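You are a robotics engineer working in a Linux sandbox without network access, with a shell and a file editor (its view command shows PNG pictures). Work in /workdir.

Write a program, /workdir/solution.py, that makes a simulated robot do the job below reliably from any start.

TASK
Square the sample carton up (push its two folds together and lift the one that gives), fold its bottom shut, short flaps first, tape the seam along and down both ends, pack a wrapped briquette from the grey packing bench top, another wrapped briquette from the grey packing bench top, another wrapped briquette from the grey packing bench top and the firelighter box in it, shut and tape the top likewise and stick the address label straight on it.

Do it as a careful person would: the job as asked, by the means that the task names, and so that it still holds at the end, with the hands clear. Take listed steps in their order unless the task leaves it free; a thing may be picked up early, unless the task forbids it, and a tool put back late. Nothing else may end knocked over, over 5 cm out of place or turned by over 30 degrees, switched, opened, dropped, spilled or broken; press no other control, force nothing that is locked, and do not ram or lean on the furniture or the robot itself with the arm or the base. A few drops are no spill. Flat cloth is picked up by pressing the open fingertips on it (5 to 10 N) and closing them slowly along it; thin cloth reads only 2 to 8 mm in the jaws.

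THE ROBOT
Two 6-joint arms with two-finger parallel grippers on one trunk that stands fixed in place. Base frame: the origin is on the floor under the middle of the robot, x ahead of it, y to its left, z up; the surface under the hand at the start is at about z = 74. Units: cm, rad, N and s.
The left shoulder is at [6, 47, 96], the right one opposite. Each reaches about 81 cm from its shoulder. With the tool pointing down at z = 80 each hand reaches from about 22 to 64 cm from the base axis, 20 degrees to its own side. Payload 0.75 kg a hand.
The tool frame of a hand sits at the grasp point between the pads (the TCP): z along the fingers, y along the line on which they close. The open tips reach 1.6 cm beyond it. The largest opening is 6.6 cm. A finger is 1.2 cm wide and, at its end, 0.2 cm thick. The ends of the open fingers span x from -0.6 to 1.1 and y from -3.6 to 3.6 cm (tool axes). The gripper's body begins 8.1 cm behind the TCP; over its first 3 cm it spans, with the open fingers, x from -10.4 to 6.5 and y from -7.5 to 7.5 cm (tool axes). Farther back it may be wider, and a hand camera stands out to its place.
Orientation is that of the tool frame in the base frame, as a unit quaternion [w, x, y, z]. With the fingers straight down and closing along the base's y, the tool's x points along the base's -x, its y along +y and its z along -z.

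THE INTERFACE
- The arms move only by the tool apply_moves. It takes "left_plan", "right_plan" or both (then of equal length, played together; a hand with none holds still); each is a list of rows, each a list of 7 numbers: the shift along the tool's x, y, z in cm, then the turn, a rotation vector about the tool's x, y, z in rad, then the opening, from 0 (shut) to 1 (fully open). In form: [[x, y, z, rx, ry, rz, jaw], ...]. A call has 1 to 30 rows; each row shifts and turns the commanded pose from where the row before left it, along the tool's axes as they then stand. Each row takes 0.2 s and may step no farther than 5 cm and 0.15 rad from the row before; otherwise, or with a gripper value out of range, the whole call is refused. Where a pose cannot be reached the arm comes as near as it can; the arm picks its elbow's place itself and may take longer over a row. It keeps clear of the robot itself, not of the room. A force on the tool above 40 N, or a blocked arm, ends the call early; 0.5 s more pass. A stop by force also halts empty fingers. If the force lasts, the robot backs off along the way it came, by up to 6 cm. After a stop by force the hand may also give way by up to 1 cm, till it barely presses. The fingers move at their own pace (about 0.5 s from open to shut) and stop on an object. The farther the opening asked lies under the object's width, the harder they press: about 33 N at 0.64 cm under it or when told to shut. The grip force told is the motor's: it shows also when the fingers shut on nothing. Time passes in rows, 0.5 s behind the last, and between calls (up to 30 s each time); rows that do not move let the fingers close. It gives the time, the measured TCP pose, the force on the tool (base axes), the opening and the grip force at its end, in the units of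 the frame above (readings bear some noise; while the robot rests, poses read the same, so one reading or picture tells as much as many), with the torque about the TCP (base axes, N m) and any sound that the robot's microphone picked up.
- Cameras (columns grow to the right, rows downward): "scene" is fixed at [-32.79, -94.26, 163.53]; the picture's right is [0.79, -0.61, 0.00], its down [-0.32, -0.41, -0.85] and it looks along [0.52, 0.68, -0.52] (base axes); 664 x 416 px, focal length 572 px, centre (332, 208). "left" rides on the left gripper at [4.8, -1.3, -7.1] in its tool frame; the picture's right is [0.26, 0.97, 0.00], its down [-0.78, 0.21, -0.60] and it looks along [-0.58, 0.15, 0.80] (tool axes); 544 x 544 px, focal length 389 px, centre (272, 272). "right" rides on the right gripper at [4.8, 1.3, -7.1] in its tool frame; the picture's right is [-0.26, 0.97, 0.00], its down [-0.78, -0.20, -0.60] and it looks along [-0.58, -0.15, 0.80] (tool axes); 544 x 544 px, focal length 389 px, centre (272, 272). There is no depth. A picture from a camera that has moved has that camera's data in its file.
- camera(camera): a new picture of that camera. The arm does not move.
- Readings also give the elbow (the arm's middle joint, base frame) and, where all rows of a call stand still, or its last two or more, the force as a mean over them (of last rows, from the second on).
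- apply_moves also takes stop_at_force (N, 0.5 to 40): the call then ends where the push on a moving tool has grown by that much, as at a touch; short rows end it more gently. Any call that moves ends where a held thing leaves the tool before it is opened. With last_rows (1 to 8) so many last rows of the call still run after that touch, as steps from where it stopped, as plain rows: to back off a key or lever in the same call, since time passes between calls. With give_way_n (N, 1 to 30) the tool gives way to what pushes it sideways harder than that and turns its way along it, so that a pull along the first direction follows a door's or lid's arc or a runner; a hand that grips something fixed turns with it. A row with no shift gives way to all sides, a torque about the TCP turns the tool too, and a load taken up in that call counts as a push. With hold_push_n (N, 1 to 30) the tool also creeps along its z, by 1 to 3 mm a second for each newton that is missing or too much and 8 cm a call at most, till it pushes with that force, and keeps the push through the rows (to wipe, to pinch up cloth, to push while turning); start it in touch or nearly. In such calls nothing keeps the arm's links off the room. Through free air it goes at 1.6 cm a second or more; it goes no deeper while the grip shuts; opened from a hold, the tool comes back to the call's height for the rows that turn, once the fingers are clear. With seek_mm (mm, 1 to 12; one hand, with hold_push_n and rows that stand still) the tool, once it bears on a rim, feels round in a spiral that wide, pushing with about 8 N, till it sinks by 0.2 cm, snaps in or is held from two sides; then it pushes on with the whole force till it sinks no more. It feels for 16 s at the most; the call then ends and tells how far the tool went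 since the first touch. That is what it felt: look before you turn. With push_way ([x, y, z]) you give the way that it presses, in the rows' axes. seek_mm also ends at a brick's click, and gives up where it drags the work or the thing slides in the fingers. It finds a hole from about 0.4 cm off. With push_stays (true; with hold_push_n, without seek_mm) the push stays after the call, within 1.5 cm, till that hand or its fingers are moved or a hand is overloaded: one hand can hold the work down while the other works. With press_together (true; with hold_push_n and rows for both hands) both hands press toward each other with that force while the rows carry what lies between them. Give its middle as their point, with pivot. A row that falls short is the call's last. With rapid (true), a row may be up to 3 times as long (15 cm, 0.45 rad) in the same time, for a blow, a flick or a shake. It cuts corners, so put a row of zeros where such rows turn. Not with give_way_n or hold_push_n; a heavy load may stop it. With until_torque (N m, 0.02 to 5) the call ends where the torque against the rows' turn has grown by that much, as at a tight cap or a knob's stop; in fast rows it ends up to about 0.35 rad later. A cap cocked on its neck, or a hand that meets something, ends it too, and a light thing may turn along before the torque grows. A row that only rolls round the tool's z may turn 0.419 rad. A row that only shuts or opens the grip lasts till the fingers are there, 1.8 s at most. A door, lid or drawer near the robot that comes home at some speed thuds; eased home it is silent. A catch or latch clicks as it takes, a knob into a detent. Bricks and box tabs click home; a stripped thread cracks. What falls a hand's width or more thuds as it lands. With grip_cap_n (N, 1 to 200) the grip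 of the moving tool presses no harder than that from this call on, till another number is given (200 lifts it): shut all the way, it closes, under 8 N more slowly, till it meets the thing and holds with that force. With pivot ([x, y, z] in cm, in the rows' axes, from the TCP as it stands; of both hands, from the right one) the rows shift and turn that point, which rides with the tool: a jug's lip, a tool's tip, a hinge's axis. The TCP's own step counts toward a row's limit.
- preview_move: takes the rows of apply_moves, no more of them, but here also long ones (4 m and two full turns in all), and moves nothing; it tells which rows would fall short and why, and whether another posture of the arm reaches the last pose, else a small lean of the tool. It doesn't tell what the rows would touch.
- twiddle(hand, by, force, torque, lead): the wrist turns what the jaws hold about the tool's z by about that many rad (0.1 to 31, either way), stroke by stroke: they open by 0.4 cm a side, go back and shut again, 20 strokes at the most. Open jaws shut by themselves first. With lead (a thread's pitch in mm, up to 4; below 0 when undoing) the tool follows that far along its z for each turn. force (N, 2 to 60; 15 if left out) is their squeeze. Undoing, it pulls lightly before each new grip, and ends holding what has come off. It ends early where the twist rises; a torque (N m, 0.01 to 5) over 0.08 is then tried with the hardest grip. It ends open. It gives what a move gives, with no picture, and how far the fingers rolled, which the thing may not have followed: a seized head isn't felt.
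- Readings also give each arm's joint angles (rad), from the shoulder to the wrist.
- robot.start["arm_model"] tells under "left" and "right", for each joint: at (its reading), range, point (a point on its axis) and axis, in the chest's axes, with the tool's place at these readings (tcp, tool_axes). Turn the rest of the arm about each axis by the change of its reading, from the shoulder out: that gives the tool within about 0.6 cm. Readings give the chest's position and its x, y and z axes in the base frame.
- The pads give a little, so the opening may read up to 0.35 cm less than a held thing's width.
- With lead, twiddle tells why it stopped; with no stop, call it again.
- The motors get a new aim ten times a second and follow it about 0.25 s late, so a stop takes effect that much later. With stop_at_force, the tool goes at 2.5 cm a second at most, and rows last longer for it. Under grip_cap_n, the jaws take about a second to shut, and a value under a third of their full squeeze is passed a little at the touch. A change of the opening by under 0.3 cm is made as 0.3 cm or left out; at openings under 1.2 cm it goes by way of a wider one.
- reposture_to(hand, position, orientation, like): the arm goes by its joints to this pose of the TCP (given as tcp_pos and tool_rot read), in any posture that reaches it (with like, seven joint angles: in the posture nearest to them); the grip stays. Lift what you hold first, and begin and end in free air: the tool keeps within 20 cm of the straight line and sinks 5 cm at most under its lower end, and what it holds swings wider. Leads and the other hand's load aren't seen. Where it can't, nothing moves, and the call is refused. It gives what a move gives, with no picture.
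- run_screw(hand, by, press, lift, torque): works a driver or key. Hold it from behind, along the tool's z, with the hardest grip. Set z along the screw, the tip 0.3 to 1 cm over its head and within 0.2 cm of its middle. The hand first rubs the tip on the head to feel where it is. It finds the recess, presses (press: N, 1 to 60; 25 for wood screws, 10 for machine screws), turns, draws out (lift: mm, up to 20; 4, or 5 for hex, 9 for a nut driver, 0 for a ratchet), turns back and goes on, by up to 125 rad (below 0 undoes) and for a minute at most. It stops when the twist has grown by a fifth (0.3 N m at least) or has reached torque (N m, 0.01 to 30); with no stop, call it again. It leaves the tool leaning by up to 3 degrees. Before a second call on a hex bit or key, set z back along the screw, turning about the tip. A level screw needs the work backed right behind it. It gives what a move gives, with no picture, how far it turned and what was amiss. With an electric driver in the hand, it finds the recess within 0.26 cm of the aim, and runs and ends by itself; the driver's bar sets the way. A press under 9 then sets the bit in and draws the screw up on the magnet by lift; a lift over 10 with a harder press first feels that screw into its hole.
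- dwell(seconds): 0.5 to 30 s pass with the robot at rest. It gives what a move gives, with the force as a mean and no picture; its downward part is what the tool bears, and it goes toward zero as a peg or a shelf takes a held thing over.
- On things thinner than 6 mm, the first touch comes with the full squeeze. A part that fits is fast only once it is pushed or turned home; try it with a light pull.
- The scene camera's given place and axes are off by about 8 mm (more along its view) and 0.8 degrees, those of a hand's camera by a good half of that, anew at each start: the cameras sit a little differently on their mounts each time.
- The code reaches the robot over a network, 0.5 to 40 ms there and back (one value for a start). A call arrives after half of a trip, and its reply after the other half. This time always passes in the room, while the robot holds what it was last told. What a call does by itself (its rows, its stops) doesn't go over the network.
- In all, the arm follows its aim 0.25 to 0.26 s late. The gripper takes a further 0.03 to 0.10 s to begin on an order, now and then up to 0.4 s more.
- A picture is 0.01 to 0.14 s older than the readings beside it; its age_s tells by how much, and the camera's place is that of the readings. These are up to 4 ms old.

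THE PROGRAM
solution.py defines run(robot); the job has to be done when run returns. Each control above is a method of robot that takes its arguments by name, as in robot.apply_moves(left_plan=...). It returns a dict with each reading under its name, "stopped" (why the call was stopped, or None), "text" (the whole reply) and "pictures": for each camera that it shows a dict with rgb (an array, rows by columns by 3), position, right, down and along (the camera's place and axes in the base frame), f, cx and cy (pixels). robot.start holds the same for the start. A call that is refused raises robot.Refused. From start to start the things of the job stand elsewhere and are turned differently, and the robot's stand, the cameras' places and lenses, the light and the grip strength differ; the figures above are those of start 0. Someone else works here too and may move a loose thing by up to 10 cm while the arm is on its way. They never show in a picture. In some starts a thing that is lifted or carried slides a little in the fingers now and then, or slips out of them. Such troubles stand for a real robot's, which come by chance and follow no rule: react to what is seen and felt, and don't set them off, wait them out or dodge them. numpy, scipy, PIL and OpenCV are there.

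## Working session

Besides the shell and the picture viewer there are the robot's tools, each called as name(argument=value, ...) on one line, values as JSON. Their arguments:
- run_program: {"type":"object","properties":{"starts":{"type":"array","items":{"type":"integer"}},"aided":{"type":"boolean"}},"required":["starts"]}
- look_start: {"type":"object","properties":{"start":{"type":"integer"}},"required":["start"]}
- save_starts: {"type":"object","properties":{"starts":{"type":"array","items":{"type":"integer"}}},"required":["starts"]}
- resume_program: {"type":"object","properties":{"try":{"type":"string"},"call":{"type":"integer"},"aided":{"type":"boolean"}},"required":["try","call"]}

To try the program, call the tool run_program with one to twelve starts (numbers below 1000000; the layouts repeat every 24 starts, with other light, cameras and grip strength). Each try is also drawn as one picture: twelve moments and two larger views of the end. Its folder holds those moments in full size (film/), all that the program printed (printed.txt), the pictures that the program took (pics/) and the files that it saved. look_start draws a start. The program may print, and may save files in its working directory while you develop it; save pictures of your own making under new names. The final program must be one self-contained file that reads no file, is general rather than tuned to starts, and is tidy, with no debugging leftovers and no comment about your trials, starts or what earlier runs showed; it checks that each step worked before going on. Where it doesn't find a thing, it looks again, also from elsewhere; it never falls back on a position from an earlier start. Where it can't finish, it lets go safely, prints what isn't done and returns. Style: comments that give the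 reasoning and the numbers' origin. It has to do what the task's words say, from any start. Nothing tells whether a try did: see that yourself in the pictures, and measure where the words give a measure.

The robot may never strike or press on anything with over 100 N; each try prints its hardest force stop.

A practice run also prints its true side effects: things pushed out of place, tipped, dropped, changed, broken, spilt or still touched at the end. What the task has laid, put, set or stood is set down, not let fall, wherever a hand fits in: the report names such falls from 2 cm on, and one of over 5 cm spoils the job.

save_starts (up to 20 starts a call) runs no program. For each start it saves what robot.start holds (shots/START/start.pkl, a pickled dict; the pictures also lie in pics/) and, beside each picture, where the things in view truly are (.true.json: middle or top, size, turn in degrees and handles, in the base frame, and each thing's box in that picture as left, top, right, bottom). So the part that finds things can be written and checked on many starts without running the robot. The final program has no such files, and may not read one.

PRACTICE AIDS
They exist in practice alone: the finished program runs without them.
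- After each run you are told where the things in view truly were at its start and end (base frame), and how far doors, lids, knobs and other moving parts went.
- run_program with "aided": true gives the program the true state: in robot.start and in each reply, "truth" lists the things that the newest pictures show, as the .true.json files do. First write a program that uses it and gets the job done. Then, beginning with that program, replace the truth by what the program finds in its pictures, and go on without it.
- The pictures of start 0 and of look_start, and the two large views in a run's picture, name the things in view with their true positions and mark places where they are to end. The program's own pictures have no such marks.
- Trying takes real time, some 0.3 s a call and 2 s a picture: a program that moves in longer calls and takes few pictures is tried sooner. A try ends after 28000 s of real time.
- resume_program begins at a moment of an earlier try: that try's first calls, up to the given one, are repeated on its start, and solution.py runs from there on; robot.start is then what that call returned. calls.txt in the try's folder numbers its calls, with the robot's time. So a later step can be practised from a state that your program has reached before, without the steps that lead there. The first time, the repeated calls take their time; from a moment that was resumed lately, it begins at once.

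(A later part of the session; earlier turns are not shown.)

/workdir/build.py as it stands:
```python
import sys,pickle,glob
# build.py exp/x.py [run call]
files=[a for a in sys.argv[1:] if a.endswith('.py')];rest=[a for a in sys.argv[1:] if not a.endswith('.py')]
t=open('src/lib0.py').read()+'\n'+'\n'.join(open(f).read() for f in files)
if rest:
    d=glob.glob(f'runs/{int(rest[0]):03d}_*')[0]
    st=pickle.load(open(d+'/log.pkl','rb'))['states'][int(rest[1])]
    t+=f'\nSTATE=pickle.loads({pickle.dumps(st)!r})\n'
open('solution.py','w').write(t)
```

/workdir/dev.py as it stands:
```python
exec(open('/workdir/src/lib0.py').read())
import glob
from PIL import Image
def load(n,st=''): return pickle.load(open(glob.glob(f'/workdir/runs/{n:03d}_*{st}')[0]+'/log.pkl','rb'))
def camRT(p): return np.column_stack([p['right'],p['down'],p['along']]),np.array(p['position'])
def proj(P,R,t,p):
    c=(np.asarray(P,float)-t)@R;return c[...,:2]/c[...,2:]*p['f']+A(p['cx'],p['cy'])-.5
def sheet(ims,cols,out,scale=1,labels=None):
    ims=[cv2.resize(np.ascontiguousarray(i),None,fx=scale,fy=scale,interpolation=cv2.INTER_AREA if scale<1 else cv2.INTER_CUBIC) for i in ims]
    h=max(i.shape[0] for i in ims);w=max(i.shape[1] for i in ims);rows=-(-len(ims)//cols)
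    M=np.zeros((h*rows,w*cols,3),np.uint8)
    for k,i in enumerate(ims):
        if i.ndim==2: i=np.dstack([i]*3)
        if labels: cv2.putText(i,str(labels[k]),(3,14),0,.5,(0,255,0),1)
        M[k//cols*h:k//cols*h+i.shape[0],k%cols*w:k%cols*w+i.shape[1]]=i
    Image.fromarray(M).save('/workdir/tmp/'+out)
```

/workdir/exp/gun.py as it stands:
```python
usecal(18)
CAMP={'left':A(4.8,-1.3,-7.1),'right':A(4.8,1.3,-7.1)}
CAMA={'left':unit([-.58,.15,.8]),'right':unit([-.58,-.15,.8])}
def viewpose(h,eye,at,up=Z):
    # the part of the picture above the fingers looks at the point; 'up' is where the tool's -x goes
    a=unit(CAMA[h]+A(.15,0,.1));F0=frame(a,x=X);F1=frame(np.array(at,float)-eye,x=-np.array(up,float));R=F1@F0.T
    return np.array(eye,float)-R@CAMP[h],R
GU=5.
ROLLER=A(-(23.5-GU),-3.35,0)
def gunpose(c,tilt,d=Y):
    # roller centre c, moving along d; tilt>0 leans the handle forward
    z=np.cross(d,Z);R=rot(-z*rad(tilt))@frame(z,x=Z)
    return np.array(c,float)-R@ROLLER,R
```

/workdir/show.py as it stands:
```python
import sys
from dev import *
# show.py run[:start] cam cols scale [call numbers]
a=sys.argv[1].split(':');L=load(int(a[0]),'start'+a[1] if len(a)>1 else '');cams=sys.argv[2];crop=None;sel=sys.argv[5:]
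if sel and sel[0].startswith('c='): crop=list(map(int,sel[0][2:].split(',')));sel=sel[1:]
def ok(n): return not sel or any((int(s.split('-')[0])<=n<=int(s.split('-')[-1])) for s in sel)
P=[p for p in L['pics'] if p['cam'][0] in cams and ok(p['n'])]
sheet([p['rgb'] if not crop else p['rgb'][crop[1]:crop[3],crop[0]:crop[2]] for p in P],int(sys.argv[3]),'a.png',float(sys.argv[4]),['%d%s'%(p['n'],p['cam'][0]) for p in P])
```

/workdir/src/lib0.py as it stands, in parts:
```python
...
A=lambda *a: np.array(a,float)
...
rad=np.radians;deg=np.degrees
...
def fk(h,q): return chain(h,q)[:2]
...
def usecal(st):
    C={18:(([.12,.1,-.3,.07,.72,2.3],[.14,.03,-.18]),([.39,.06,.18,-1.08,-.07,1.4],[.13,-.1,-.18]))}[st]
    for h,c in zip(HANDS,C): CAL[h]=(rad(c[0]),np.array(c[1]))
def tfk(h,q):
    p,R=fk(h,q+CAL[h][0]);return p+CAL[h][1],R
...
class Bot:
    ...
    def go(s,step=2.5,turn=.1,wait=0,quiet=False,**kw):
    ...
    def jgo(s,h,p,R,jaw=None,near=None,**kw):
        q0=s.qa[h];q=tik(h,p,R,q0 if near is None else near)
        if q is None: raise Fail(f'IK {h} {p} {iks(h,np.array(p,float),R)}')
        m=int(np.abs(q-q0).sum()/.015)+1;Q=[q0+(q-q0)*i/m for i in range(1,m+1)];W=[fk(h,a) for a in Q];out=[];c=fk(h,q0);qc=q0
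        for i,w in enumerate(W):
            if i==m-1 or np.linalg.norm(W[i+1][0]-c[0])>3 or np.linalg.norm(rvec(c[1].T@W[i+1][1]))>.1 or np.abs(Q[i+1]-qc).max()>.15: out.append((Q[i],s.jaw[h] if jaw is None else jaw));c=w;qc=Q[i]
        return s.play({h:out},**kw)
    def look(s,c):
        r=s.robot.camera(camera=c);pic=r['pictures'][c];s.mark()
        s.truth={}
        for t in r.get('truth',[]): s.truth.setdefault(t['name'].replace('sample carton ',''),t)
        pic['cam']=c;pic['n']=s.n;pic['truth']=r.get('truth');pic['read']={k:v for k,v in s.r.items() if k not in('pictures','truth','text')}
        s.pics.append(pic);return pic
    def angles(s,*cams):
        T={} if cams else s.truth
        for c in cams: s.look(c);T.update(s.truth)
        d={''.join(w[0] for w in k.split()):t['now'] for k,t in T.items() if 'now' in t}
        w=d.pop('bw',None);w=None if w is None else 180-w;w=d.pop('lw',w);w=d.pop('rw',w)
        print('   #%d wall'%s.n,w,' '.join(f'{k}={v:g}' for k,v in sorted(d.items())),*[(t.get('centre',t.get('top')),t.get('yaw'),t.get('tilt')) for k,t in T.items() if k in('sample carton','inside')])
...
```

resume_program(try="runs/011_start18", call=17, aided=true)

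```text
start 18: the program ran to its end; ended at 58 s after 31 calls; force stops 0; side effects: order gun is still touched; picture: runs/012_start18/film.png
truly, at the start (base frame, cm): wrapped briquette middle [27.0, -18.9, 75.9], turned 2.0 degrees; sample carton inside top [30.0, 21.5, 81.8], turned -90.0 degrees; wrapped briquette middle [27.0, -26.3, 75.9], turned 4.0 degrees; wrapped briquette middle [27.0, -11.5, 75.9], turned 0.0 degrees; firelighter box middle [46.0, -27.4, 75.5], turned 174.0 degrees; address label middle [44.5, -14.5, 81.5], turned -90.0 degrees; sample carton left wall middle [34.5, 25.0, 74.8], turned to 2.0 degrees (shut 90.0, open 0.0); sample carton left top flap middle [43.0, 25.0, 74.8], turned to 0.0 degrees (shut 90.0, open 0.0); sample carton front top flap middle [43.4, 21.5, 74.2], turned to 0.0 degrees (shut 90.0, open 0.0); sample carton back wall middle [34.5, 6.5, 75.1], turned to 178.0 degrees (shut 90.0, open 0.0); sample carton back top flap middle [43.4, 6.5, 75.1], turned to 0.0 degrees (shut 90.0, open 0.0); sample carton left bottom flap middle [26.0, 25.0, 74.8], turned to 0.0 degrees (shut 90.0, open 0.0); sample carton front bottom flap middle [25.6, 21.5, 74.2], turned to 0.0 degrees (shut 90.0, open 0.0); sample carton right wall middle [34.5, 3.0, 74.4], turned to 2.0 degrees (shut 90.0, open 0.0); sample carton back bottom flap middle [25.6, 6.5, 75.1], turned to 0.0 degrees (shut 90.0, open 0.0); label feeder middle [47.1, -14.5, 77.7], turned -90.0 degrees
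truly, at the end (base frame, cm): wrapped briquette middle [27.0, -18.9, 75.9], turned 2.0 degrees; wrapped briquette middle [27.0, -26.3, 75.9], turned 4.0 degrees; wrapped briquette middle [27.0, -11.5, 75.9], turned 0.0 degrees; firelighter box middle [46.0, -27.4, 75.5], turned 174.0 degrees; address label middle [44.5, -14.5, 81.5], turned -90.0 degrees; red tape gun middle [26.3, 14.1, 86.6], turned 2.0 degrees; sample carton back wall middle [34.5, 6.5, 75.1], turned to 178.0 degrees (shut 90.0, open 0.0); sample carton right top flap middle [43.0, 3.0, 74.4], turned to -0.1 degrees (shut 90.0, open 0.0); sample carton back bottom flap middle [25.6, 6.5, 75.1], turned to 0.3 degrees (shut 90.0, open 0.0); sample carton back top flap middle [43.4, 6.5, 75.1], turned to 0.5 degrees (shut 90.0, open 0.0); sample carton front bottom flap middle [25.6, 21.5, 74.2], turned to 0.2 degrees (shut 90.0, open 0.0); sample carton left bottom flap middle [26.0, 25.0, 74.8], turned to 0.0 degrees (shut 90.0, open 0.0); label feeder middle [47.1, -14.5, 77.7], turned -90.0 degrees; sample carton left wall middle [34.5, 25.0, 74.8], turned to 2.0 degrees (shut 90.0, open 0.0); sample carton front top flap middle [43.4, 21.5, 74.2], turned to 0.1 degrees (shut 90.0, open 0.0); sample carton left top flap middle [43.0, 25.0, 74.8], turned to 0.0 degrees (shut 90.0, open 0.0)
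truly, parts that move: sample carton left wall turns from 90 (shut) to 0 (open) degrees: 2 at the start, 2 to 2 on the way, 2 at the end; sample carton left top flap turns from 90 (shut) to 0 (open) degrees: 0 at the start, 0 to 0 on the way, 0 at the end; sample carton front top flap turns from 90 (shut) to 0 (open) degrees: 0 at the start, 0 to 0.1 on the way, 0.1 at the end; sample carton back wall turns from 90 (shut) to 0 (open) degrees: 178 at the start, 178 to 178 on the way, 178 at the end; sample carton back top flap turns from 90 (shut) to 0 (open) degrees: 0 at the start, 0 to 0.5 on the way, 0.5 at the end; sample carton left bottom flap turns from 90 (shut) to 0 (open) degrees: 0 at the start, 0 to 0 on the way, 0 at the end; sample carton front bottom flap turns from 90 (shut) to 0 (open) degrees: 0 at the start, 0 to 0.2 on the way, 0.2 at the end; sample carton right wall turns from 90 (shut) to 0 (open) degrees: 2 at the start, 2 to 2 on the way, 2 at the end
0.3  0.6] r5.2 F [-3.  1.  8.] g 2.32  
    [('red tape gun', {'centre': [25.8, 13.9, 89.2], 'size': [30.7, 12.5, 5.8], 'yaw': 11.0, 'tilt': 88, 'foot_top_z': [72.7, 105.6], 'handles': [[25.5, 13.5, 98.7]]})]
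#36 l [31.6 14.  93.5] d [-0.2 -0.2  0.7] r4.5 F [-3.  1.  8.] g 2.32  
    [('red tape gun', {'centre': [30.8, 14.0, 89.3], 'size': [30.7, 12.5, 5.8], 'yaw': 13.0, 'tilt': 87, 'foot_top_z': [72.9, 105.7], 'handles': [[30.5, 13.6, 98.8]]})]
#38 l [36.6 14.  93.5] d [-0.2 -0.2  0.7] r4.9 F [-3.  1.  7.] g 2.32  
    [('red tape gun', {'centre': [35.8, 14.0, 89.2], 'size': [30.7, 12.5, 5.8], 'yaw': 13.0, 'tilt': 87, 'foot_top_z': [72.8, 105.6], 'handles': [[35.5, 13.6, 98.7]]})]
#40 l [32. 14. 92.] d [0.  0.1 0.2] r2.0 F [1. 0. 1.] g 2.32  
    [('red tape gun', {'centre': [32.5, 14.3, 87.2], 'size': [30.7, 12.5, 5.8], 'yaw': 8.0, 'tilt': 87, 'foot_top_z': [70.6, 103.9], 'handles': [[30.2, 13.8, 96.5]]})]
#42 l [27.8 14.  89.3] d [-0.2  0.1 -0.1] r0.8 F [ 2. -1. -1.] g 2.32  
    [('red tape gun', {'centre': [29.3, 14.4, 84.5], 'size': [30.7, 12.5, 5.8], 'yaw': 6.0, 'tilt': 87, 'foot_top_z': [68.4, 100.5], 'handles': [[24.9, 13.7, 92.9]]})]
#44 l [24.5 14.  85.7] d [-0.6 -0.5  1.7] r5.9 F [-4.  1. 24.] g 2.28  
    [('red tape gun', {'centre': [26.8, 13.9, 83.6], 'size': [30.7, 12.5, 5.8], 'yaw': 7.0, 'tilt': 86, 'foot_top_z': [69.6, 97.6], 'handles': [[20.2, 13.0, 90.3]]})]
#46 l [24.5 14.  91.7] d [-0.3  0.1 -0.6] r1.7 F [ 2. -1. -9.] g 2.16  
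    [('red tape gun', {'centre': [26.3, 14.1, 86.6], 'size': [30.7, 12.5, 5.8], 'yaw': 2.0, 'tilt': 89, 'foot_top_z': [71.1, 102.0], 'handles': [[21.1, 14.0, 94.5]]})]
t: 58.2
left_tcp_pos: [24.08, 14.19, 91.01]
left_tool_rot: [-0.263, -0.272, 0.664, -0.645]
left_ft_force: [2.2, -1.8, -9.5]
left_mean force: [1.89, -1.12, -8.89]
left_wrist_torque: [-0.11, 0.16, 0.02]
left_finger_gap: 2.16
left_gripper_force: 29.0
left_joint angles: [0.618, 0.407, 0.0, 2.574, 2.18, 1.449, -0.665]
left_elbow: [20.13, 36.92, 121.2]
right_tcp_pos: [34.63, 0.67, 86.92]
right_tool_rot: [-0.199, -0.077, 0.837, 0.504]
right_ft_force: [-0.8, -0.4, 0.1]
right_mean force: [-0.36, -0.71, 0.59]
right_wrist_torque: [0.01, 0.01, 0.04]
right_finger_gap: 6.6
right_gripper_force: 0.0
right_joint angles: [0.707, 0.754, 0.0, 1.485, 1.358, 1.133, -0.284]
right_elbow: [24.91, -30.8, 113.81]
left joints allow a turn about the tool's z of: [2.269, -1.222]
chest position: [0.01, 0.0, 96.01]
chest axes: [[1.0, 0.0, 0.0], [0.0, 1.0, 0.0], [0.0, 0.0, 1.0]]
```

```bash
cd /workdir && python3 show.py 12 lrs 4 0.7 && cut -c1-230 runs/012_start18/printed.txt | head -22
```

```text
#18 l [ 23.6  14.  102.5] d [-0.2  0.1 -0.6] r1.2 F [ 1. -0. -4.] g 2.16  
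    [('red tape gun', {'centre': [21.8, 13.9, 97.4], 'size': [30.7, 12.5, 5.8], 'yaw': -47.0, 'tilt': 90, 'foot_top_z': [82.0, 112.8], 'handles': [[23.4, 14.0, 106.8]]})]
#20 r [34.3  0.6 86.6] d [ 0.1 -0.   0.2] r0.4 F [1. 1. 2.] g 6.6  
    [('red tape gun', {'centre': [21.8, 13.9, 97.4], 'size': [30.7, 12.5, 5.8], 'yaw': -60.0, 'tilt': 90, 'foot_top_z': [82.0, 112.7], 'handles': [[23.5, 14.0, 106.7]]})]
#22 l [23.6 14.  96.5] d [-0.3  0.1 -0.4] r0.7 F [ 1. -1. -2.] g 2.16  
    [('red tape gun', {'centre': [21.7, 13.9, 91.1], 'size': [30.7, 12.5, 5.8], 'yaw': -83.0, 'tilt': 92, 'foot_top_z': [75.6, 106.5], 'handles': [[23.4, 14.1, 100.4]]})]
#24 l [23.6 14.  95.5] d [0.2 0.2 0.2] r2.1 F [2. 1. 8.] g 2.16  
    [('red tape gun', {'centre': [22.0, 13.9, 90.8], 'size': [30.7, 12.5, 5.8], 'yaw': -132.0, 'tilt': 92, 'foot_top_z': [75.2, 106.5], 'handles': [[24.0, 14.3, 100.1]]})]
#26 l [23.6 14.  95. ] d [0.3 0.1 0.7] r2.3 F [ 1.  0. 14.] g 2.16  
    [('red tape gun', {'centre': [22.0, 13.9, 90.8], 'size': [30.7, 12.5, 5.8], 'yaw': -139.0, 'tilt': 92, 'foot_top_z': [75.1, 106.4], 'handles': [[24.1, 14.2, 100.1]]})]
#28 l [23.6 14.  94.5] d [0.2 0.1 1.1] r2.7 F [-0. -0. 17.] g 2.16  
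    [('red tape gun', {'centre': [22.0, 13.9, 90.8], 'size': [30.7, 12.5, 5.8], 'yaw': -143.0, 'tilt': 91, 'foot_top_z': [75.1, 106.4], 'handles': [[24.1, 14.1, 100.0]]})]
#30 l [23.6 14.  94. ] d [0.3 0.  1.5] r2.9 F [-0. -0. 21.] g 2.16  
    [('red tape gun', {'centre': [22.0, 13.8, 90.7], 'size': [30.7, 12.5, 5.8], 'yaw': -150.0, 'tilt': 91, 'foot_top_z': [75.1, 106.3], 'handles': [[24.1, 14.0, 100.0]]})]
#32 l [23.6 14.  93.5] d [ 0.2 -0.2  1.9] r3.3 F [-2.  0. 23.] g 2.16  
    [('red tape gun', {'centre': [22.2, 13.8, 90.5], 'size': [30.7, 12.5, 5.8], 'yaw': 26.0, 'tilt': 90, 'foot_top_z': [75.1, 105.9], 'handles': [[23.9, 13.7, 99.9]]})]
#34 l [26.6 14.  93.5] d [-0.3 -0.3  0.6] r5.2 F [-3.  1.  8.] g 2.32  
    [('red tape gun', {'centre': [25.8, 13.9, 89.2], 'size': [30.7, 12.5, 5.8], 'yaw': 11.0, 'tilt': 88, 'foot_top_z': [72.7, 105.6], 'handles': [[25.5, 13.5, 98.7]]})]
#36 l [31.6 14.  93.5] d [-0.2 -0.2  0.7] r4.5 F [-3.  1.  8.] g 2.32  
    [('red tape gun', {'centre': [30.8, 14.0, 89.3], 'size': [30.7, 12.5, 5.8], 'yaw': 13.0, 'tilt': 87, 'foot_top_z': [72.9, 105.7], 'handles': [[30.5, 13.6, 98.8]]})]
#38 l [36.6 14.  93.5] d [-0.2 -0.2  0.7] r4.9 F [-3.  1.  7.] g 2.32  
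    [('red tape gun', {'centre': [35.8, 14.0, 89.2], 'size': [30.7, 12.5, 5.8], 'yaw': 13.0, 'tilt': 87, 'foot_top_z': [72.8, 105.6], 'handles': [[35.5, 13.6, 98.7]]})]
```

View /workdir/tmp/a.png

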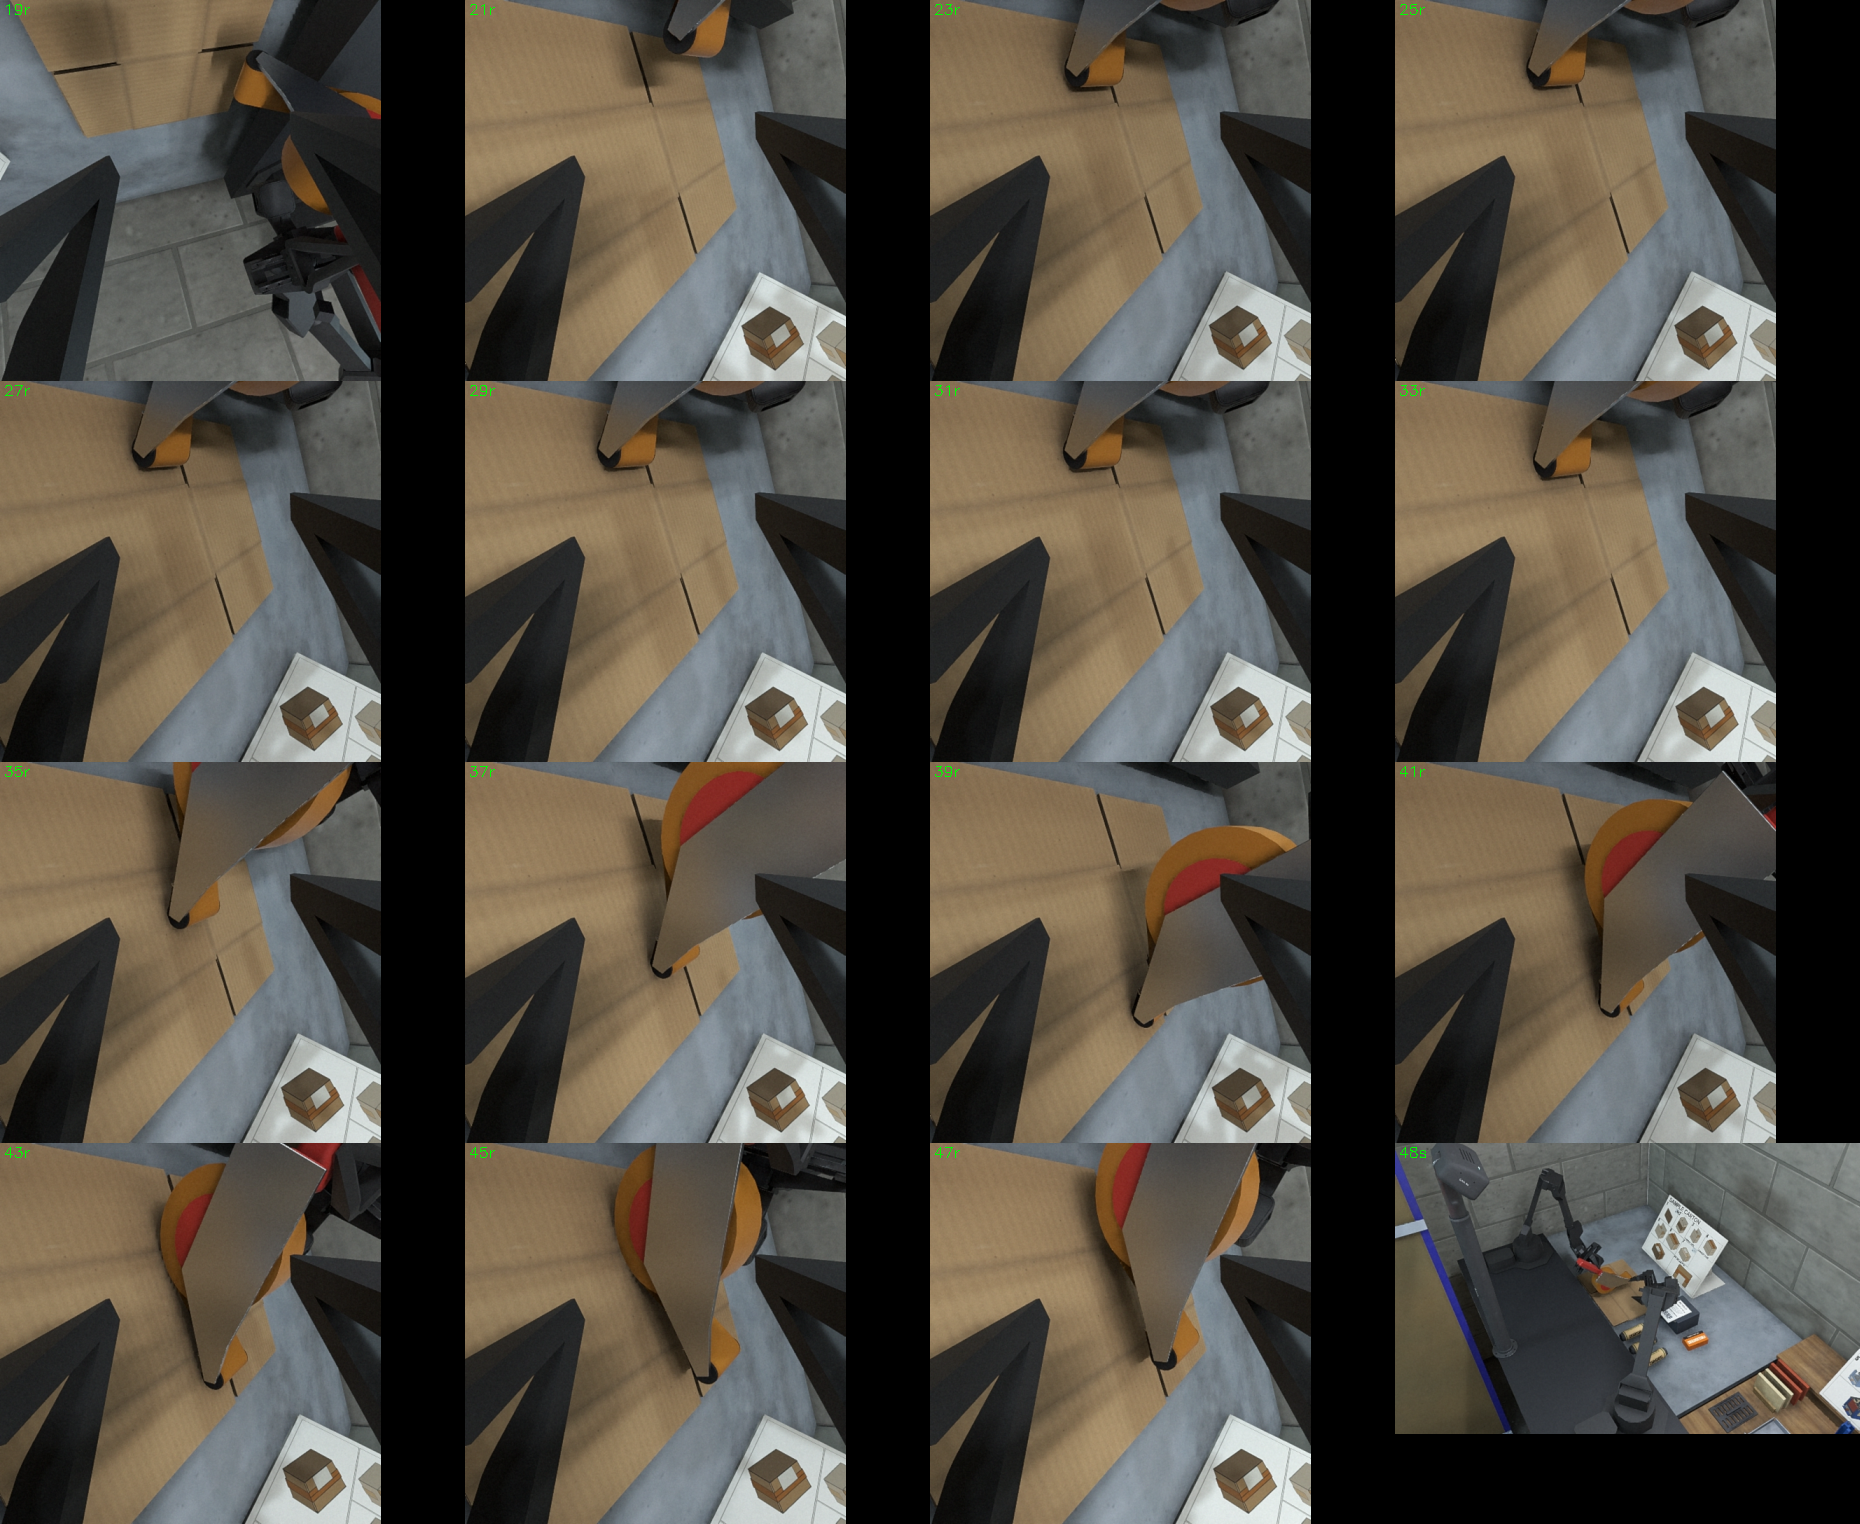

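```bash
cd /workdir && python3 show.py 12 lrs 2 1.5 39 45 47 48
```

```text
(no output)
```

View /workdir/tmp/a.png

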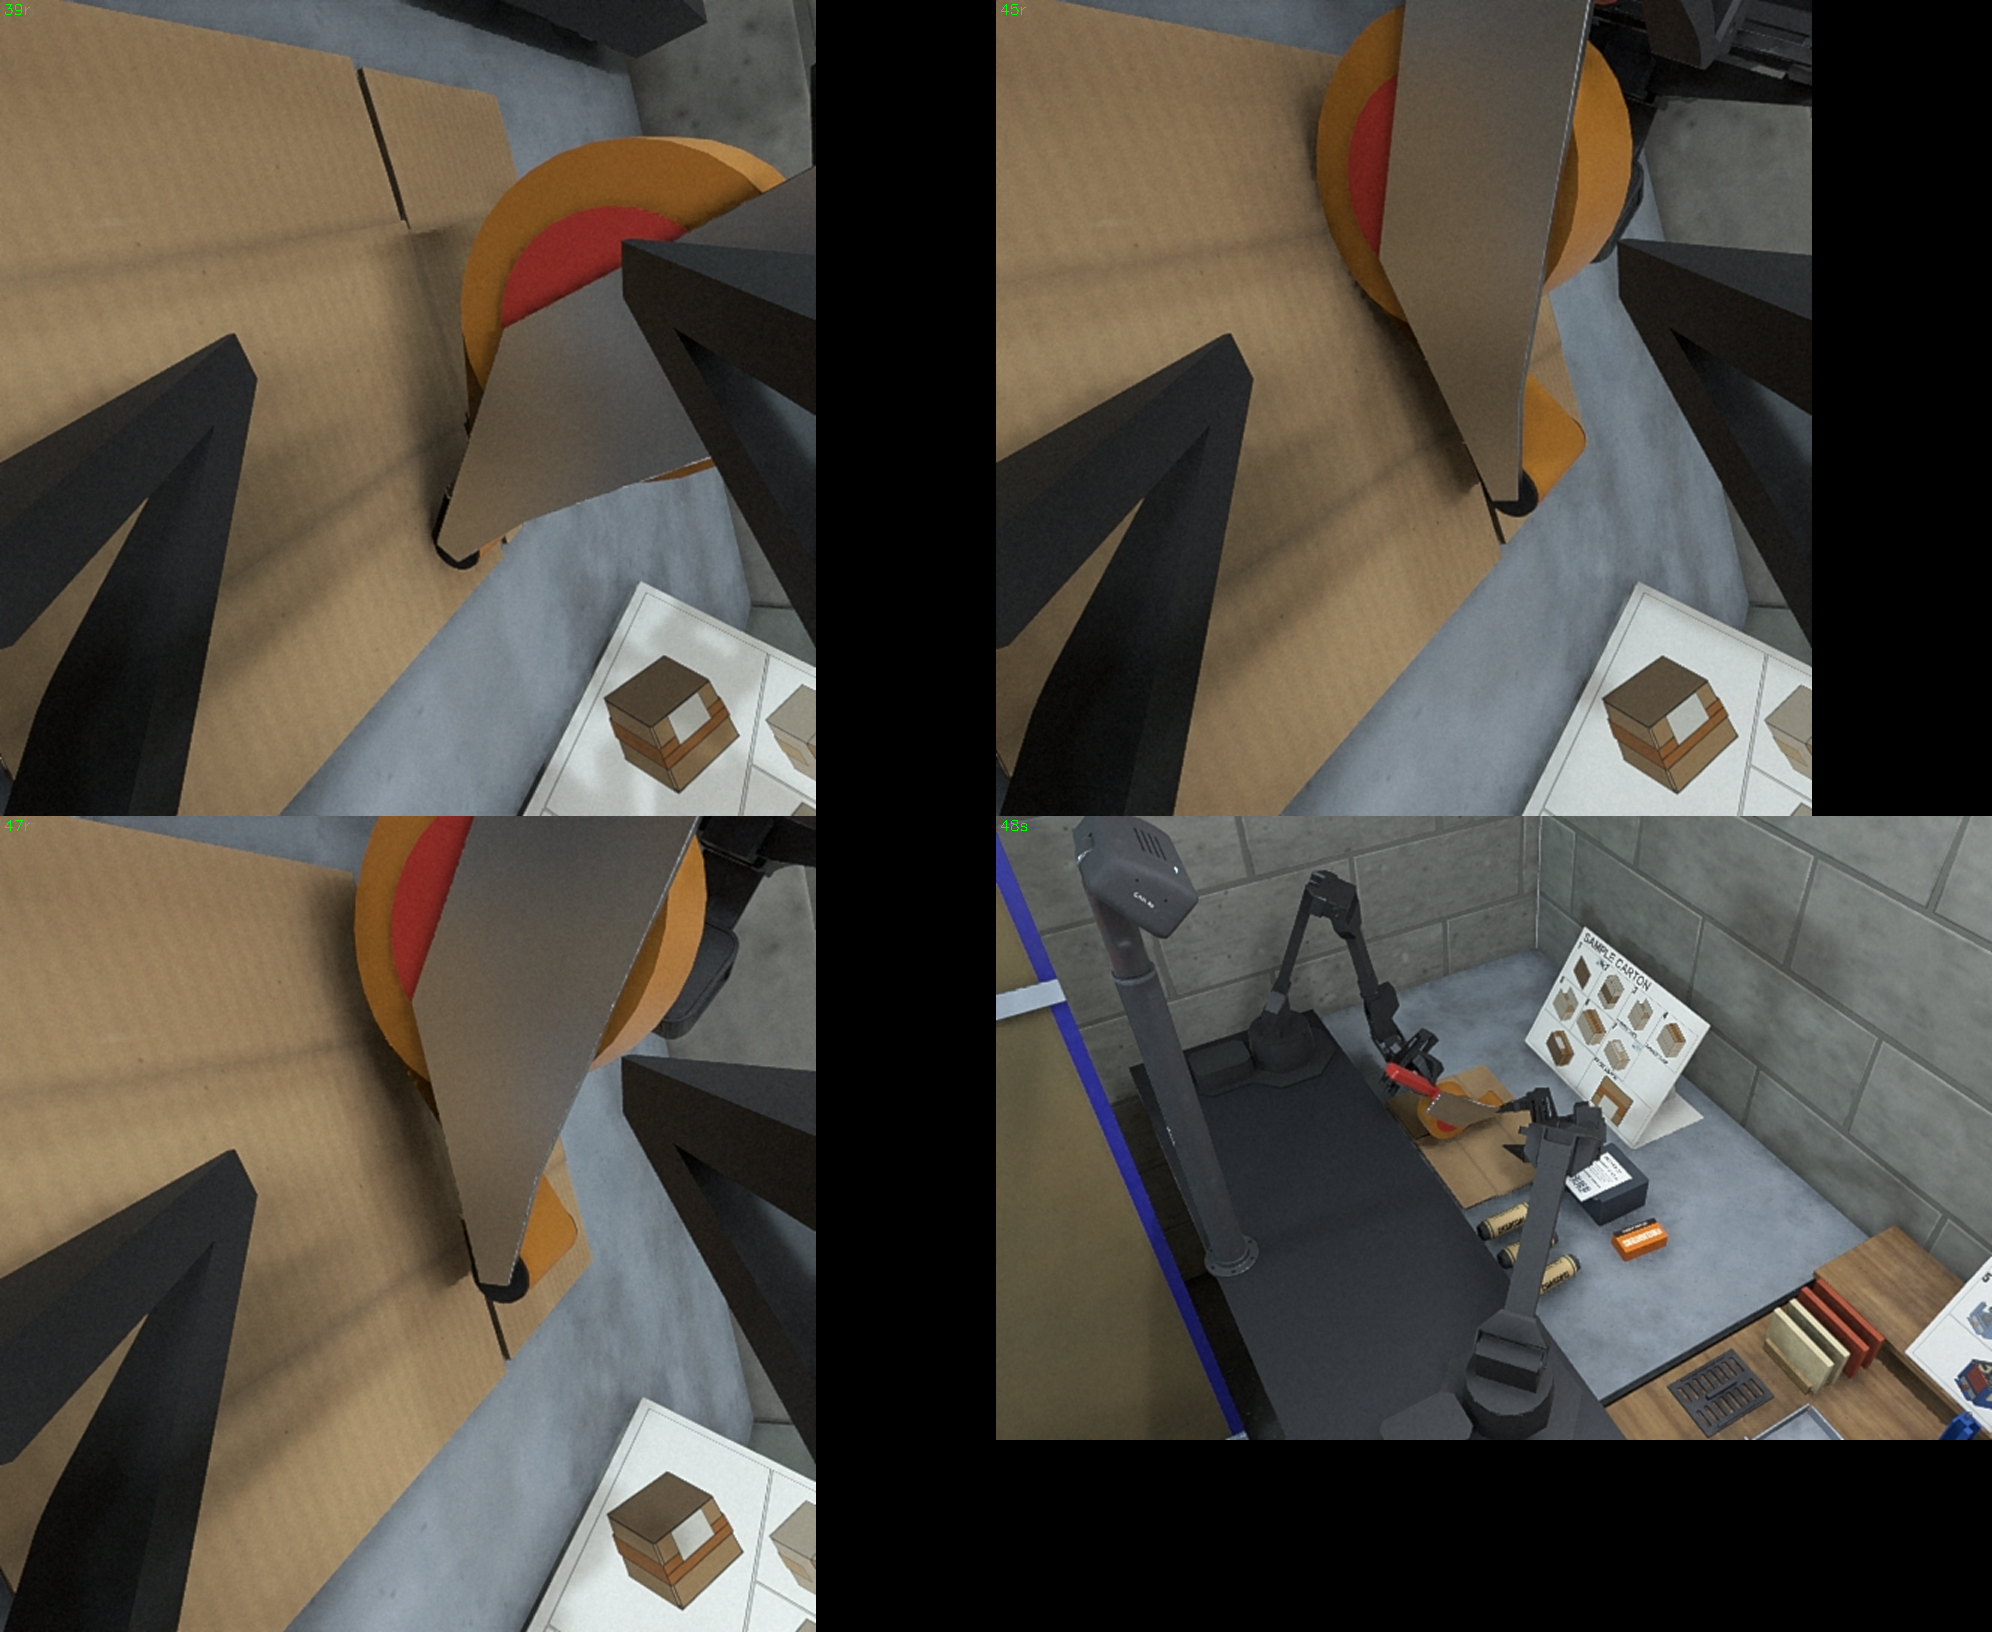

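```bash
cd /workdir && cat > tmp/g.py <<'E'
import sys;sys.path.insert(0,'/workdir')
from dev import *
usecal(18)
L=load(11);P={p['n']:p for p in L['pics']}
a=rad(10);u=A(np.cos(a),np.sin(a),0);v=np.cross(Z,u);H=A(27,43.6,76.9)
def tcam(p):
    h=p['cam'];q=np.delete(p['read'][h+'_joint angles'],2);p0,R0=fk(h,q);p1,R1=tfk(h,q);R,t=camRT(p)
    return R1@R0.T@R,p1+R1@R0.T@(t-p0)
ims=[]
for n,z in((6,79.4),(8,79.4),(6,74.2)):
    U,V=np.meshgrid(np.arange(16,27,.02),np.arange(4,-7,-.02))
    W=H+U[...,None]*u+V[...,None]*v;W[...,2]=z
    uv=proj(W,*tcam(P[n]),P[n]).astype(np.float32);im=cv2.remap(P[n]['rgb'],uv[...,0],uv[...,1],cv2.INTER_CUBIC)
    im[::50,::5]=(0,255,0);im[::5,::50]=(0,255,0);ims.append(im)
sheet(ims,3,'a.png')
E
python3 tmp/g.py
cat > exp/t2.py <<'E'
def main(b):
    b.jgo('left',*gunpose([27,14,84],0,X))
    b.go(right=viewpose('right',A(33,-8,98),A(33,14,76),-Z))
    b.go(left=gunpose([27,18,84],45,X));b.look('right')
    for z in(77,76.,75,74):
        b.go(left=gunpose([27,18,z],45,X),step=.5,wait=2);print(b.r['left_wrist_torque'])
    b.look('right')
    for x in(30,35):
        b.go(left=gunpose([x,18,z],45,X),step=.7,wait=2);b.look('right')
    b.go(left=gunpose([x,18,z+7],45,X),step=.7,wait=2);b.angles('right');b.look('scene')
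E
python3 build.py exp/gun.py exp/t2.py 11 17
```

```text
(no output)
```

View /workdir/tmp/a.png

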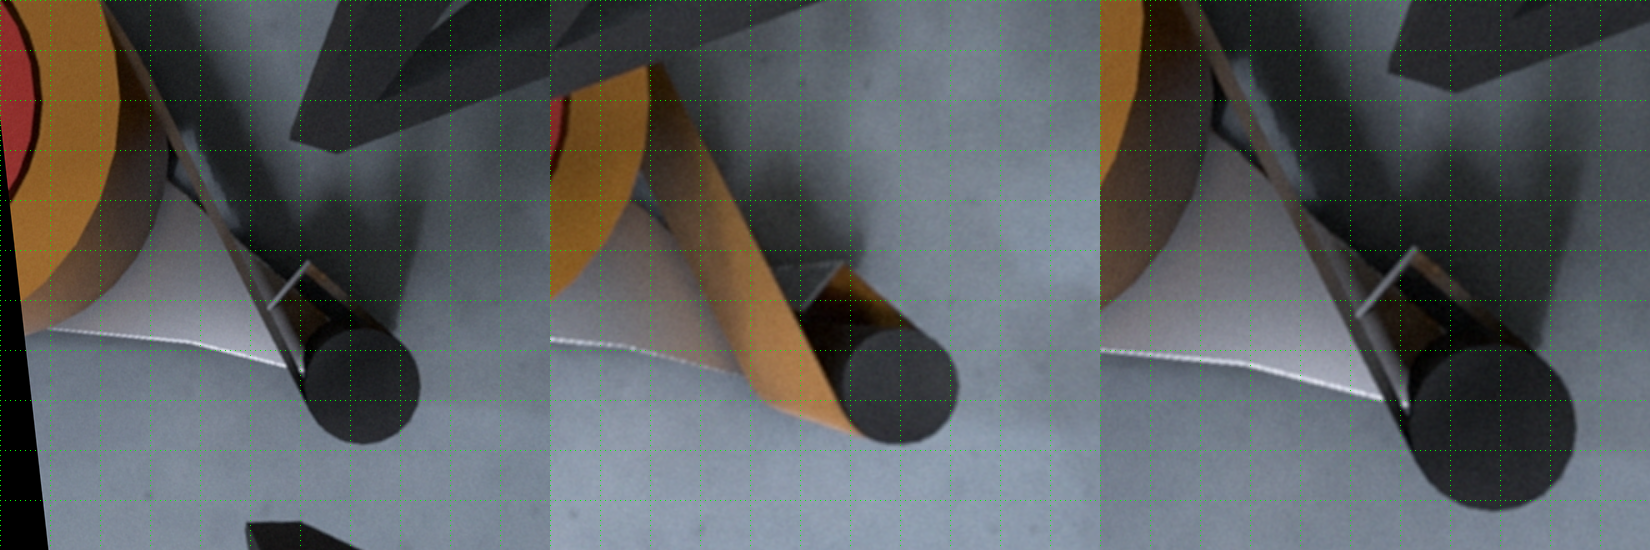

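resume_program(try="runs/011_start18", call=17, aided=true)

```text
start 18: the program crashed; ended at 27 s after 1 calls; force stops 0; side effects: order gun is still touched; picture: runs/013_start18/film.png
truly, at the start (base frame, cm): wrapped briquette middle [27.0, -18.9, 75.9], turned 2.0 degrees; sample carton inside top [30.0, 21.5, 81.8], turned -90.0 degrees; wrapped briquette middle [27.0, -26.3, 75.9], turned 4.0 degrees; wrapped briquette middle [27.0, -11.5, 75.9], turned 0.0 degrees; firelighter box middle [46.0, -27.4, 75.5], turned 174.0 degrees; address label middle [44.5, -14.5, 81.5], turned -90.0 degrees; sample carton left wall middle [34.5, 25.0, 74.8], turned to 2.0 degrees (shut 90.0, open 0.0); sample carton left top flap middle [43.0, 25.0, 74.8], turned to 0.0 degrees (shut 90.0, open 0.0); sample carton front top flap middle [43.4, 21.5, 74.2], turned to 0.0 degrees (shut 90.0, open 0.0); sample carton back wall middle [34.5, 6.5, 75.1], turned to 178.0 degrees (shut 90.0, open 0.0); sample carton back top flap middle [43.4, 6.5, 75.1], turned to 0.0 degrees (shut 90.0, open 0.0); sample carton left bottom flap middle [26.0, 25.0, 74.8], turned to 0.0 degrees (shut 90.0, open 0.0); sample carton front bottom flap middle [25.6, 21.5, 74.2], turned to 0.0 degrees (shut 90.0, open 0.0); sample carton right wall middle [34.5, 3.0, 74.4], turned to 2.0 degrees (shut 90.0, open 0.0); sample carton back bottom flap middle [25.6, 6.5, 75.1], turned to 0.0 degrees (shut 90.0, open 0.0); label feeder middle [47.1, -14.5, 77.7], turned -90.0 degrees
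truly, at the end (base frame, cm): wrapped briquette middle [27.0, -18.9, 75.9], turned 2.0 degrees; sample carton inside top [30.0, 21.5, 81.8], turned -90.0 degrees; wrapped briquette middle [27.0, -26.3, 75.9], turned 4.0 degrees; wrapped briquette middle [27.0, -11.5, 75.9], turned 0.0 degrees; firelighter box middle [46.0, -27.4, 75.5], turned 174.0 degrees; address label middle [44.5, -14.5, 81.5], turned -90.0 degrees; red tape gun middle [21.8, 11.9, 97.6], turned -89.0 degrees; sample carton back wall middle [34.5, 6.5, 75.1], turned to 178.0 degrees (shut 90.0, open 0.0); sample carton back top flap middle [43.4, 6.5, 75.1], turned to 0.0 degrees (shut 90.0, open 0.0); label feeder middle [47.1, -14.5, 77.7], turned -90.0 degrees; sample carton back bottom flap middle [25.6, 6.5, 75.1], turned to 0.0 degrees (shut 90.0, open 0.0); sample carton front bottom flap middle [25.6, 21.5, 74.2], turned to 0.0 degrees (shut 90.0, open 0.0); sample carton left bottom flap middle [26.0, 25.0, 74.8], turned to 0.0 degrees (shut 90.0, open 0.0); sample carton left wall middle [34.5, 25.0, 74.8], turned to 2.0 degrees (shut 90.0, open 0.0); sample carton front top flap middle [43.4, 21.5, 74.2], turned to 0.0 degrees (shut 90.0, open 0.0); sample carton left top flap middle [43.0, 25.0, 74.8], turned to 0.0 degrees (shut 90.0, open 0.0)
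truly, parts that move: sample carton left wall turns from 90 (shut) to 0 (open) degrees: 2 at the start, 2 to 2 on the way, 2 at the end; sample carton left top flap turns from 90 (shut) to 0 (open) degrees: 0 at the start, 0 to 0 on the way, 0 at the end; sample carton front top flap turns from 90 (shut) to 0 (open) degrees: 0 at the start, 0 to 0 on the way, 0 at the end; sample carton back wall turns from 90 (shut) to 0 (open) degrees: 178 at the start, 178 to 178 on the way, 178 at the end; sample carton back top flap turns from 90 (shut) to 0 (open) degrees: 0 at the start, 0 to 0 on the way, 0 at the end; sample carton left bottom flap turns from 90 (shut) to 0 (open) degrees: 0 at the start, 0 to 0 on the way, 0 at the end; sample carton front bottom flap turns from 90 (shut) to 0 (open) degrees: 0 at the start, 0 to 0 on the way, 0 at the end; sample carton right wall turns from 90 (shut) to 0 (open) degrees: 2 at the start, 2 to 2 on the way, 2 at the end
#18 l [ 23.6  14.  102.5] d [-0.1  0.2 -0.5] r0.8 F [ 0. -1. -3.] g 2.16  
Traceback (most recent call last):
  File "solution.py", line 154, in run
    try: main(b)
         ~~~~^^^
  File "solution.py", line 173, in main
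    b.go(right=viewpose('right',A(33,-8,98),A(33,14,76),-Z))
    ~~~~^^^^^^^^^^^^^^^^^^^^^^^^^^^^^^^^^^^^^^^^^^^^^^^^^^^^
  File "solution.py", line 127, in go
    if q is None or np.abs(q-Q[h]).max()>1.2: raise Fail(f'IK {h} {k} {i} {tg[h][0]} {Q[h]} {q}')
                                              ^^^^^^^^^^^^^^^^^^^^^^^^^^^^^^^^^^^^^^^^^^^^^^^^^^^
<run_path>.Fail: IK right 0 18 [32.88 -2.83 91.04] [ 0.92  0.29  1.79  0.63  0.36 -2.83] [ 0.92  0.29  1.83 -2.39 -0.3   0.1 ]
```

```bash
cd /workdir && sed -i 's/A(33,-8,98),A(33,14,76),-Z)/A(33,-6,97),A(33,18,78),X)/' exp/t2.py && python3 build.py exp/gun.py exp/t2.py 11 17
```

```text
(no output)
```

resume_program(try="runs/011_start18", call=17, aided=true)

```text
start 18: the program ran to its end; ended at 48 s after 16 calls; force stops 0; side effects: order gun is still touched; picture: runs/014_start18/film.png
truly, at the start (base frame, cm): wrapped briquette middle [27.0, -18.9, 75.9], turned 2.0 degrees; sample carton inside top [30.0, 21.5, 81.8], turned -90.0 degrees; wrapped briquette middle [27.0, -26.3, 75.9], turned 4.0 degrees; wrapped briquette middle [27.0, -11.5, 75.9], turned 0.0 degrees; firelighter box middle [46.0, -27.4, 75.5], turned 174.0 degrees; address label middle [44.5, -14.5, 81.5], turned -90.0 degrees; sample carton left wall middle [34.5, 25.0, 74.8], turned to 2.0 degrees (shut 90.0, open 0.0); sample carton left top flap middle [43.0, 25.0, 74.8], turned to 0.0 degrees (shut 90.0, open 0.0); sample carton front top flap middle [43.4, 21.5, 74.2], turned to 0.0 degrees (shut 90.0, open 0.0); sample carton back wall middle [34.5, 6.5, 75.1], turned to 178.0 degrees (shut 90.0, open 0.0); sample carton back top flap middle [43.4, 6.5, 75.1], turned to 0.0 degrees (shut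 90.0, open 0.0); sample carton left bottom flap middle [26.0, 25.0, 74.8], turned to 0.0 degrees (shut 90.0, open 0.0); sample carton front bottom flap middle [25.6, 21.5, 74.2], turned to 0.0 degrees (shut 90.0, open 0.0); sample carton right wall middle [34.5, 3.0, 74.4], turned to 2.0 degrees (shut 90.0, open 0.0); sample carton back bottom flap middle [25.6, 6.5, 75.1], turned to 0.0 degrees (shut 90.0, open 0.0); label feeder middle [47.1, -14.5, 77.7], turned -90.0 degrees
truly, at the end (base frame, cm): wrapped briquette middle [27.0, -18.9, 75.9], turned 2.0 degrees; sample carton inside top [30.0, 21.5, 81.8], turned -90.0 degrees; wrapped briquette middle [27.0, -26.3, 75.9], turned 4.0 degrees; wrapped briquette middle [27.0, -11.5, 75.9], turned 0.0 degrees; firelighter box middle [46.0, -27.4, 75.5], turned 174.0 degrees; address label middle [44.5, -14.5, 81.5], turned -90.0 degrees; red tape gun middle [41.3, 15.2, 93.5], turned -139.0 degrees; sample carton back wall middle [34.5, 6.5, 75.1], turned to 178.0 degrees (shut 90.0, open 0.0); sample carton back bottom flap middle [25.6, 6.5, 75.1], turned to 0.4 degrees (shut 90.0, open 0.0); sample carton back top flap middle [43.4, 6.5, 75.1], turned to 0.0 degrees (shut 90.0, open 0.0); sample carton front top flap middle [43.4, 21.5, 74.2], turned to -0.0 degrees (shut 90.0, open 0.0); sample carton left top flap middle [43.0, 25.0, 74.8], turned to 0.0 degrees (shut 90.0, open 0.0); label feeder middle [47.1, -14.5, 77.7], turned -90.0 degrees; sample carton left wall middle [34.5, 25.0, 74.8], turned to 2.0 degrees (shut 90.0, open 0.0); carton leaflet middle [69.4, 14.0, 87.3], turned -90.0 degrees; sample carton front bottom flap middle [25.6, 21.5, 74.2], turned to 0.1 degrees (shut 90.0, open 0.0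)
truly, parts that move: sample carton left wall turns from 90 (shut) to 0 (open) degrees: 2 at the start, 2 to 2 on the way, 2 at the end; sample carton left top flap turns from 90 (shut) to 0 (open) degrees: 0 at the start, 0 to 0 on the way, 0 at the end; sample carton front top flap turns from 90 (shut) to 0 (open) degrees: 0 at the start, 0 to 0 on the way, -0 at the end; sample carton back wall turns from 90 (shut) to 0 (open) degrees: 178 at the start, 178 to 178 on the way, 178 at the end; sample carton back top flap turns from 90 (shut) to 0 (open) degrees: 0 at the start, 0 to 0 on the way, 0 at the end; sample carton left bottom flap turns from 90 (shut) to 0 (open) degrees: 0 at the start, 0 to 0 on the way, 0 at the end; sample carton front bottom flap turns from 90 (shut) to 0 (open) degrees: 0 at the start, 0 to 0.1 on the way, 0.1 at the end; sample carton right wall turns from 90 (shut) to 0 (open) degrees: 2 at the start, 2 to 2 on the way, 2 at the end
#18 l [ 23.6  14.  102.5] d [-0.2  0.1 -0.4] r1.0 F [ 0. -1. -3.] g 2.16  
#19 r [34.3  0.7 91.6] d [ 0.1 -0.1 -0.4] r0.5 F [ 5.  2. -2.] g 6.6  
#20 l [37.7 18.  99.5] d [-0.2  0.1 -0.4] r1.7 F [-4.  1. -2.] g 2.16  
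#22 l [37.7 18.  92.5] d [-0.1  0.1 -0.2] r1.3 F [-3.  1. -2.] g 2.16  
[0.3, -0.25, 0.05]
#23 l [37.7 18.  91.5] d [-0.   0.1 -0.1] r0.4 F [-2.  1.  1.] g 2.16  
[0.09, -0.01, -0.01]
#24 l [37.7 18.  90.5] d [0.2 0.2 0.4] r1.7 F [-2.  1.  4.] g 2.16  
[-0.09, 0.45, -0.08]
#25 l [37.7 18.  89.5] d [0.3 0.2 0.4] r3.3 F [-2.  1.  5.] g 2.2  
[-0.31, 0.66, -0.09]
#27 l [40.7 18.  89.5] d [-0.2 -0.3  0.2] r2.9 F [-3.  1.  4.] g 2.2  
#29 l [45.7 18.  89.5] d [-0.2 -0.2  0.3] r2.1 F [-4.  1.  3.] g 2.2  
#31 l [45.7 18.  96.5] d [-0.1  0.  -1. ] r1.2 F [ 3. -0. -7.] g 2.16  
   #32 wall 2.0 bbf=0.4 btf=0 fbf=0.1 ftf=-0 ltf=0 ([30.0, 21.5, 81.8], -90.0, None)
```

```bash
cd /workdir && python3 show.py 14 lrs 3 0.9
```

```text
(no output)
```

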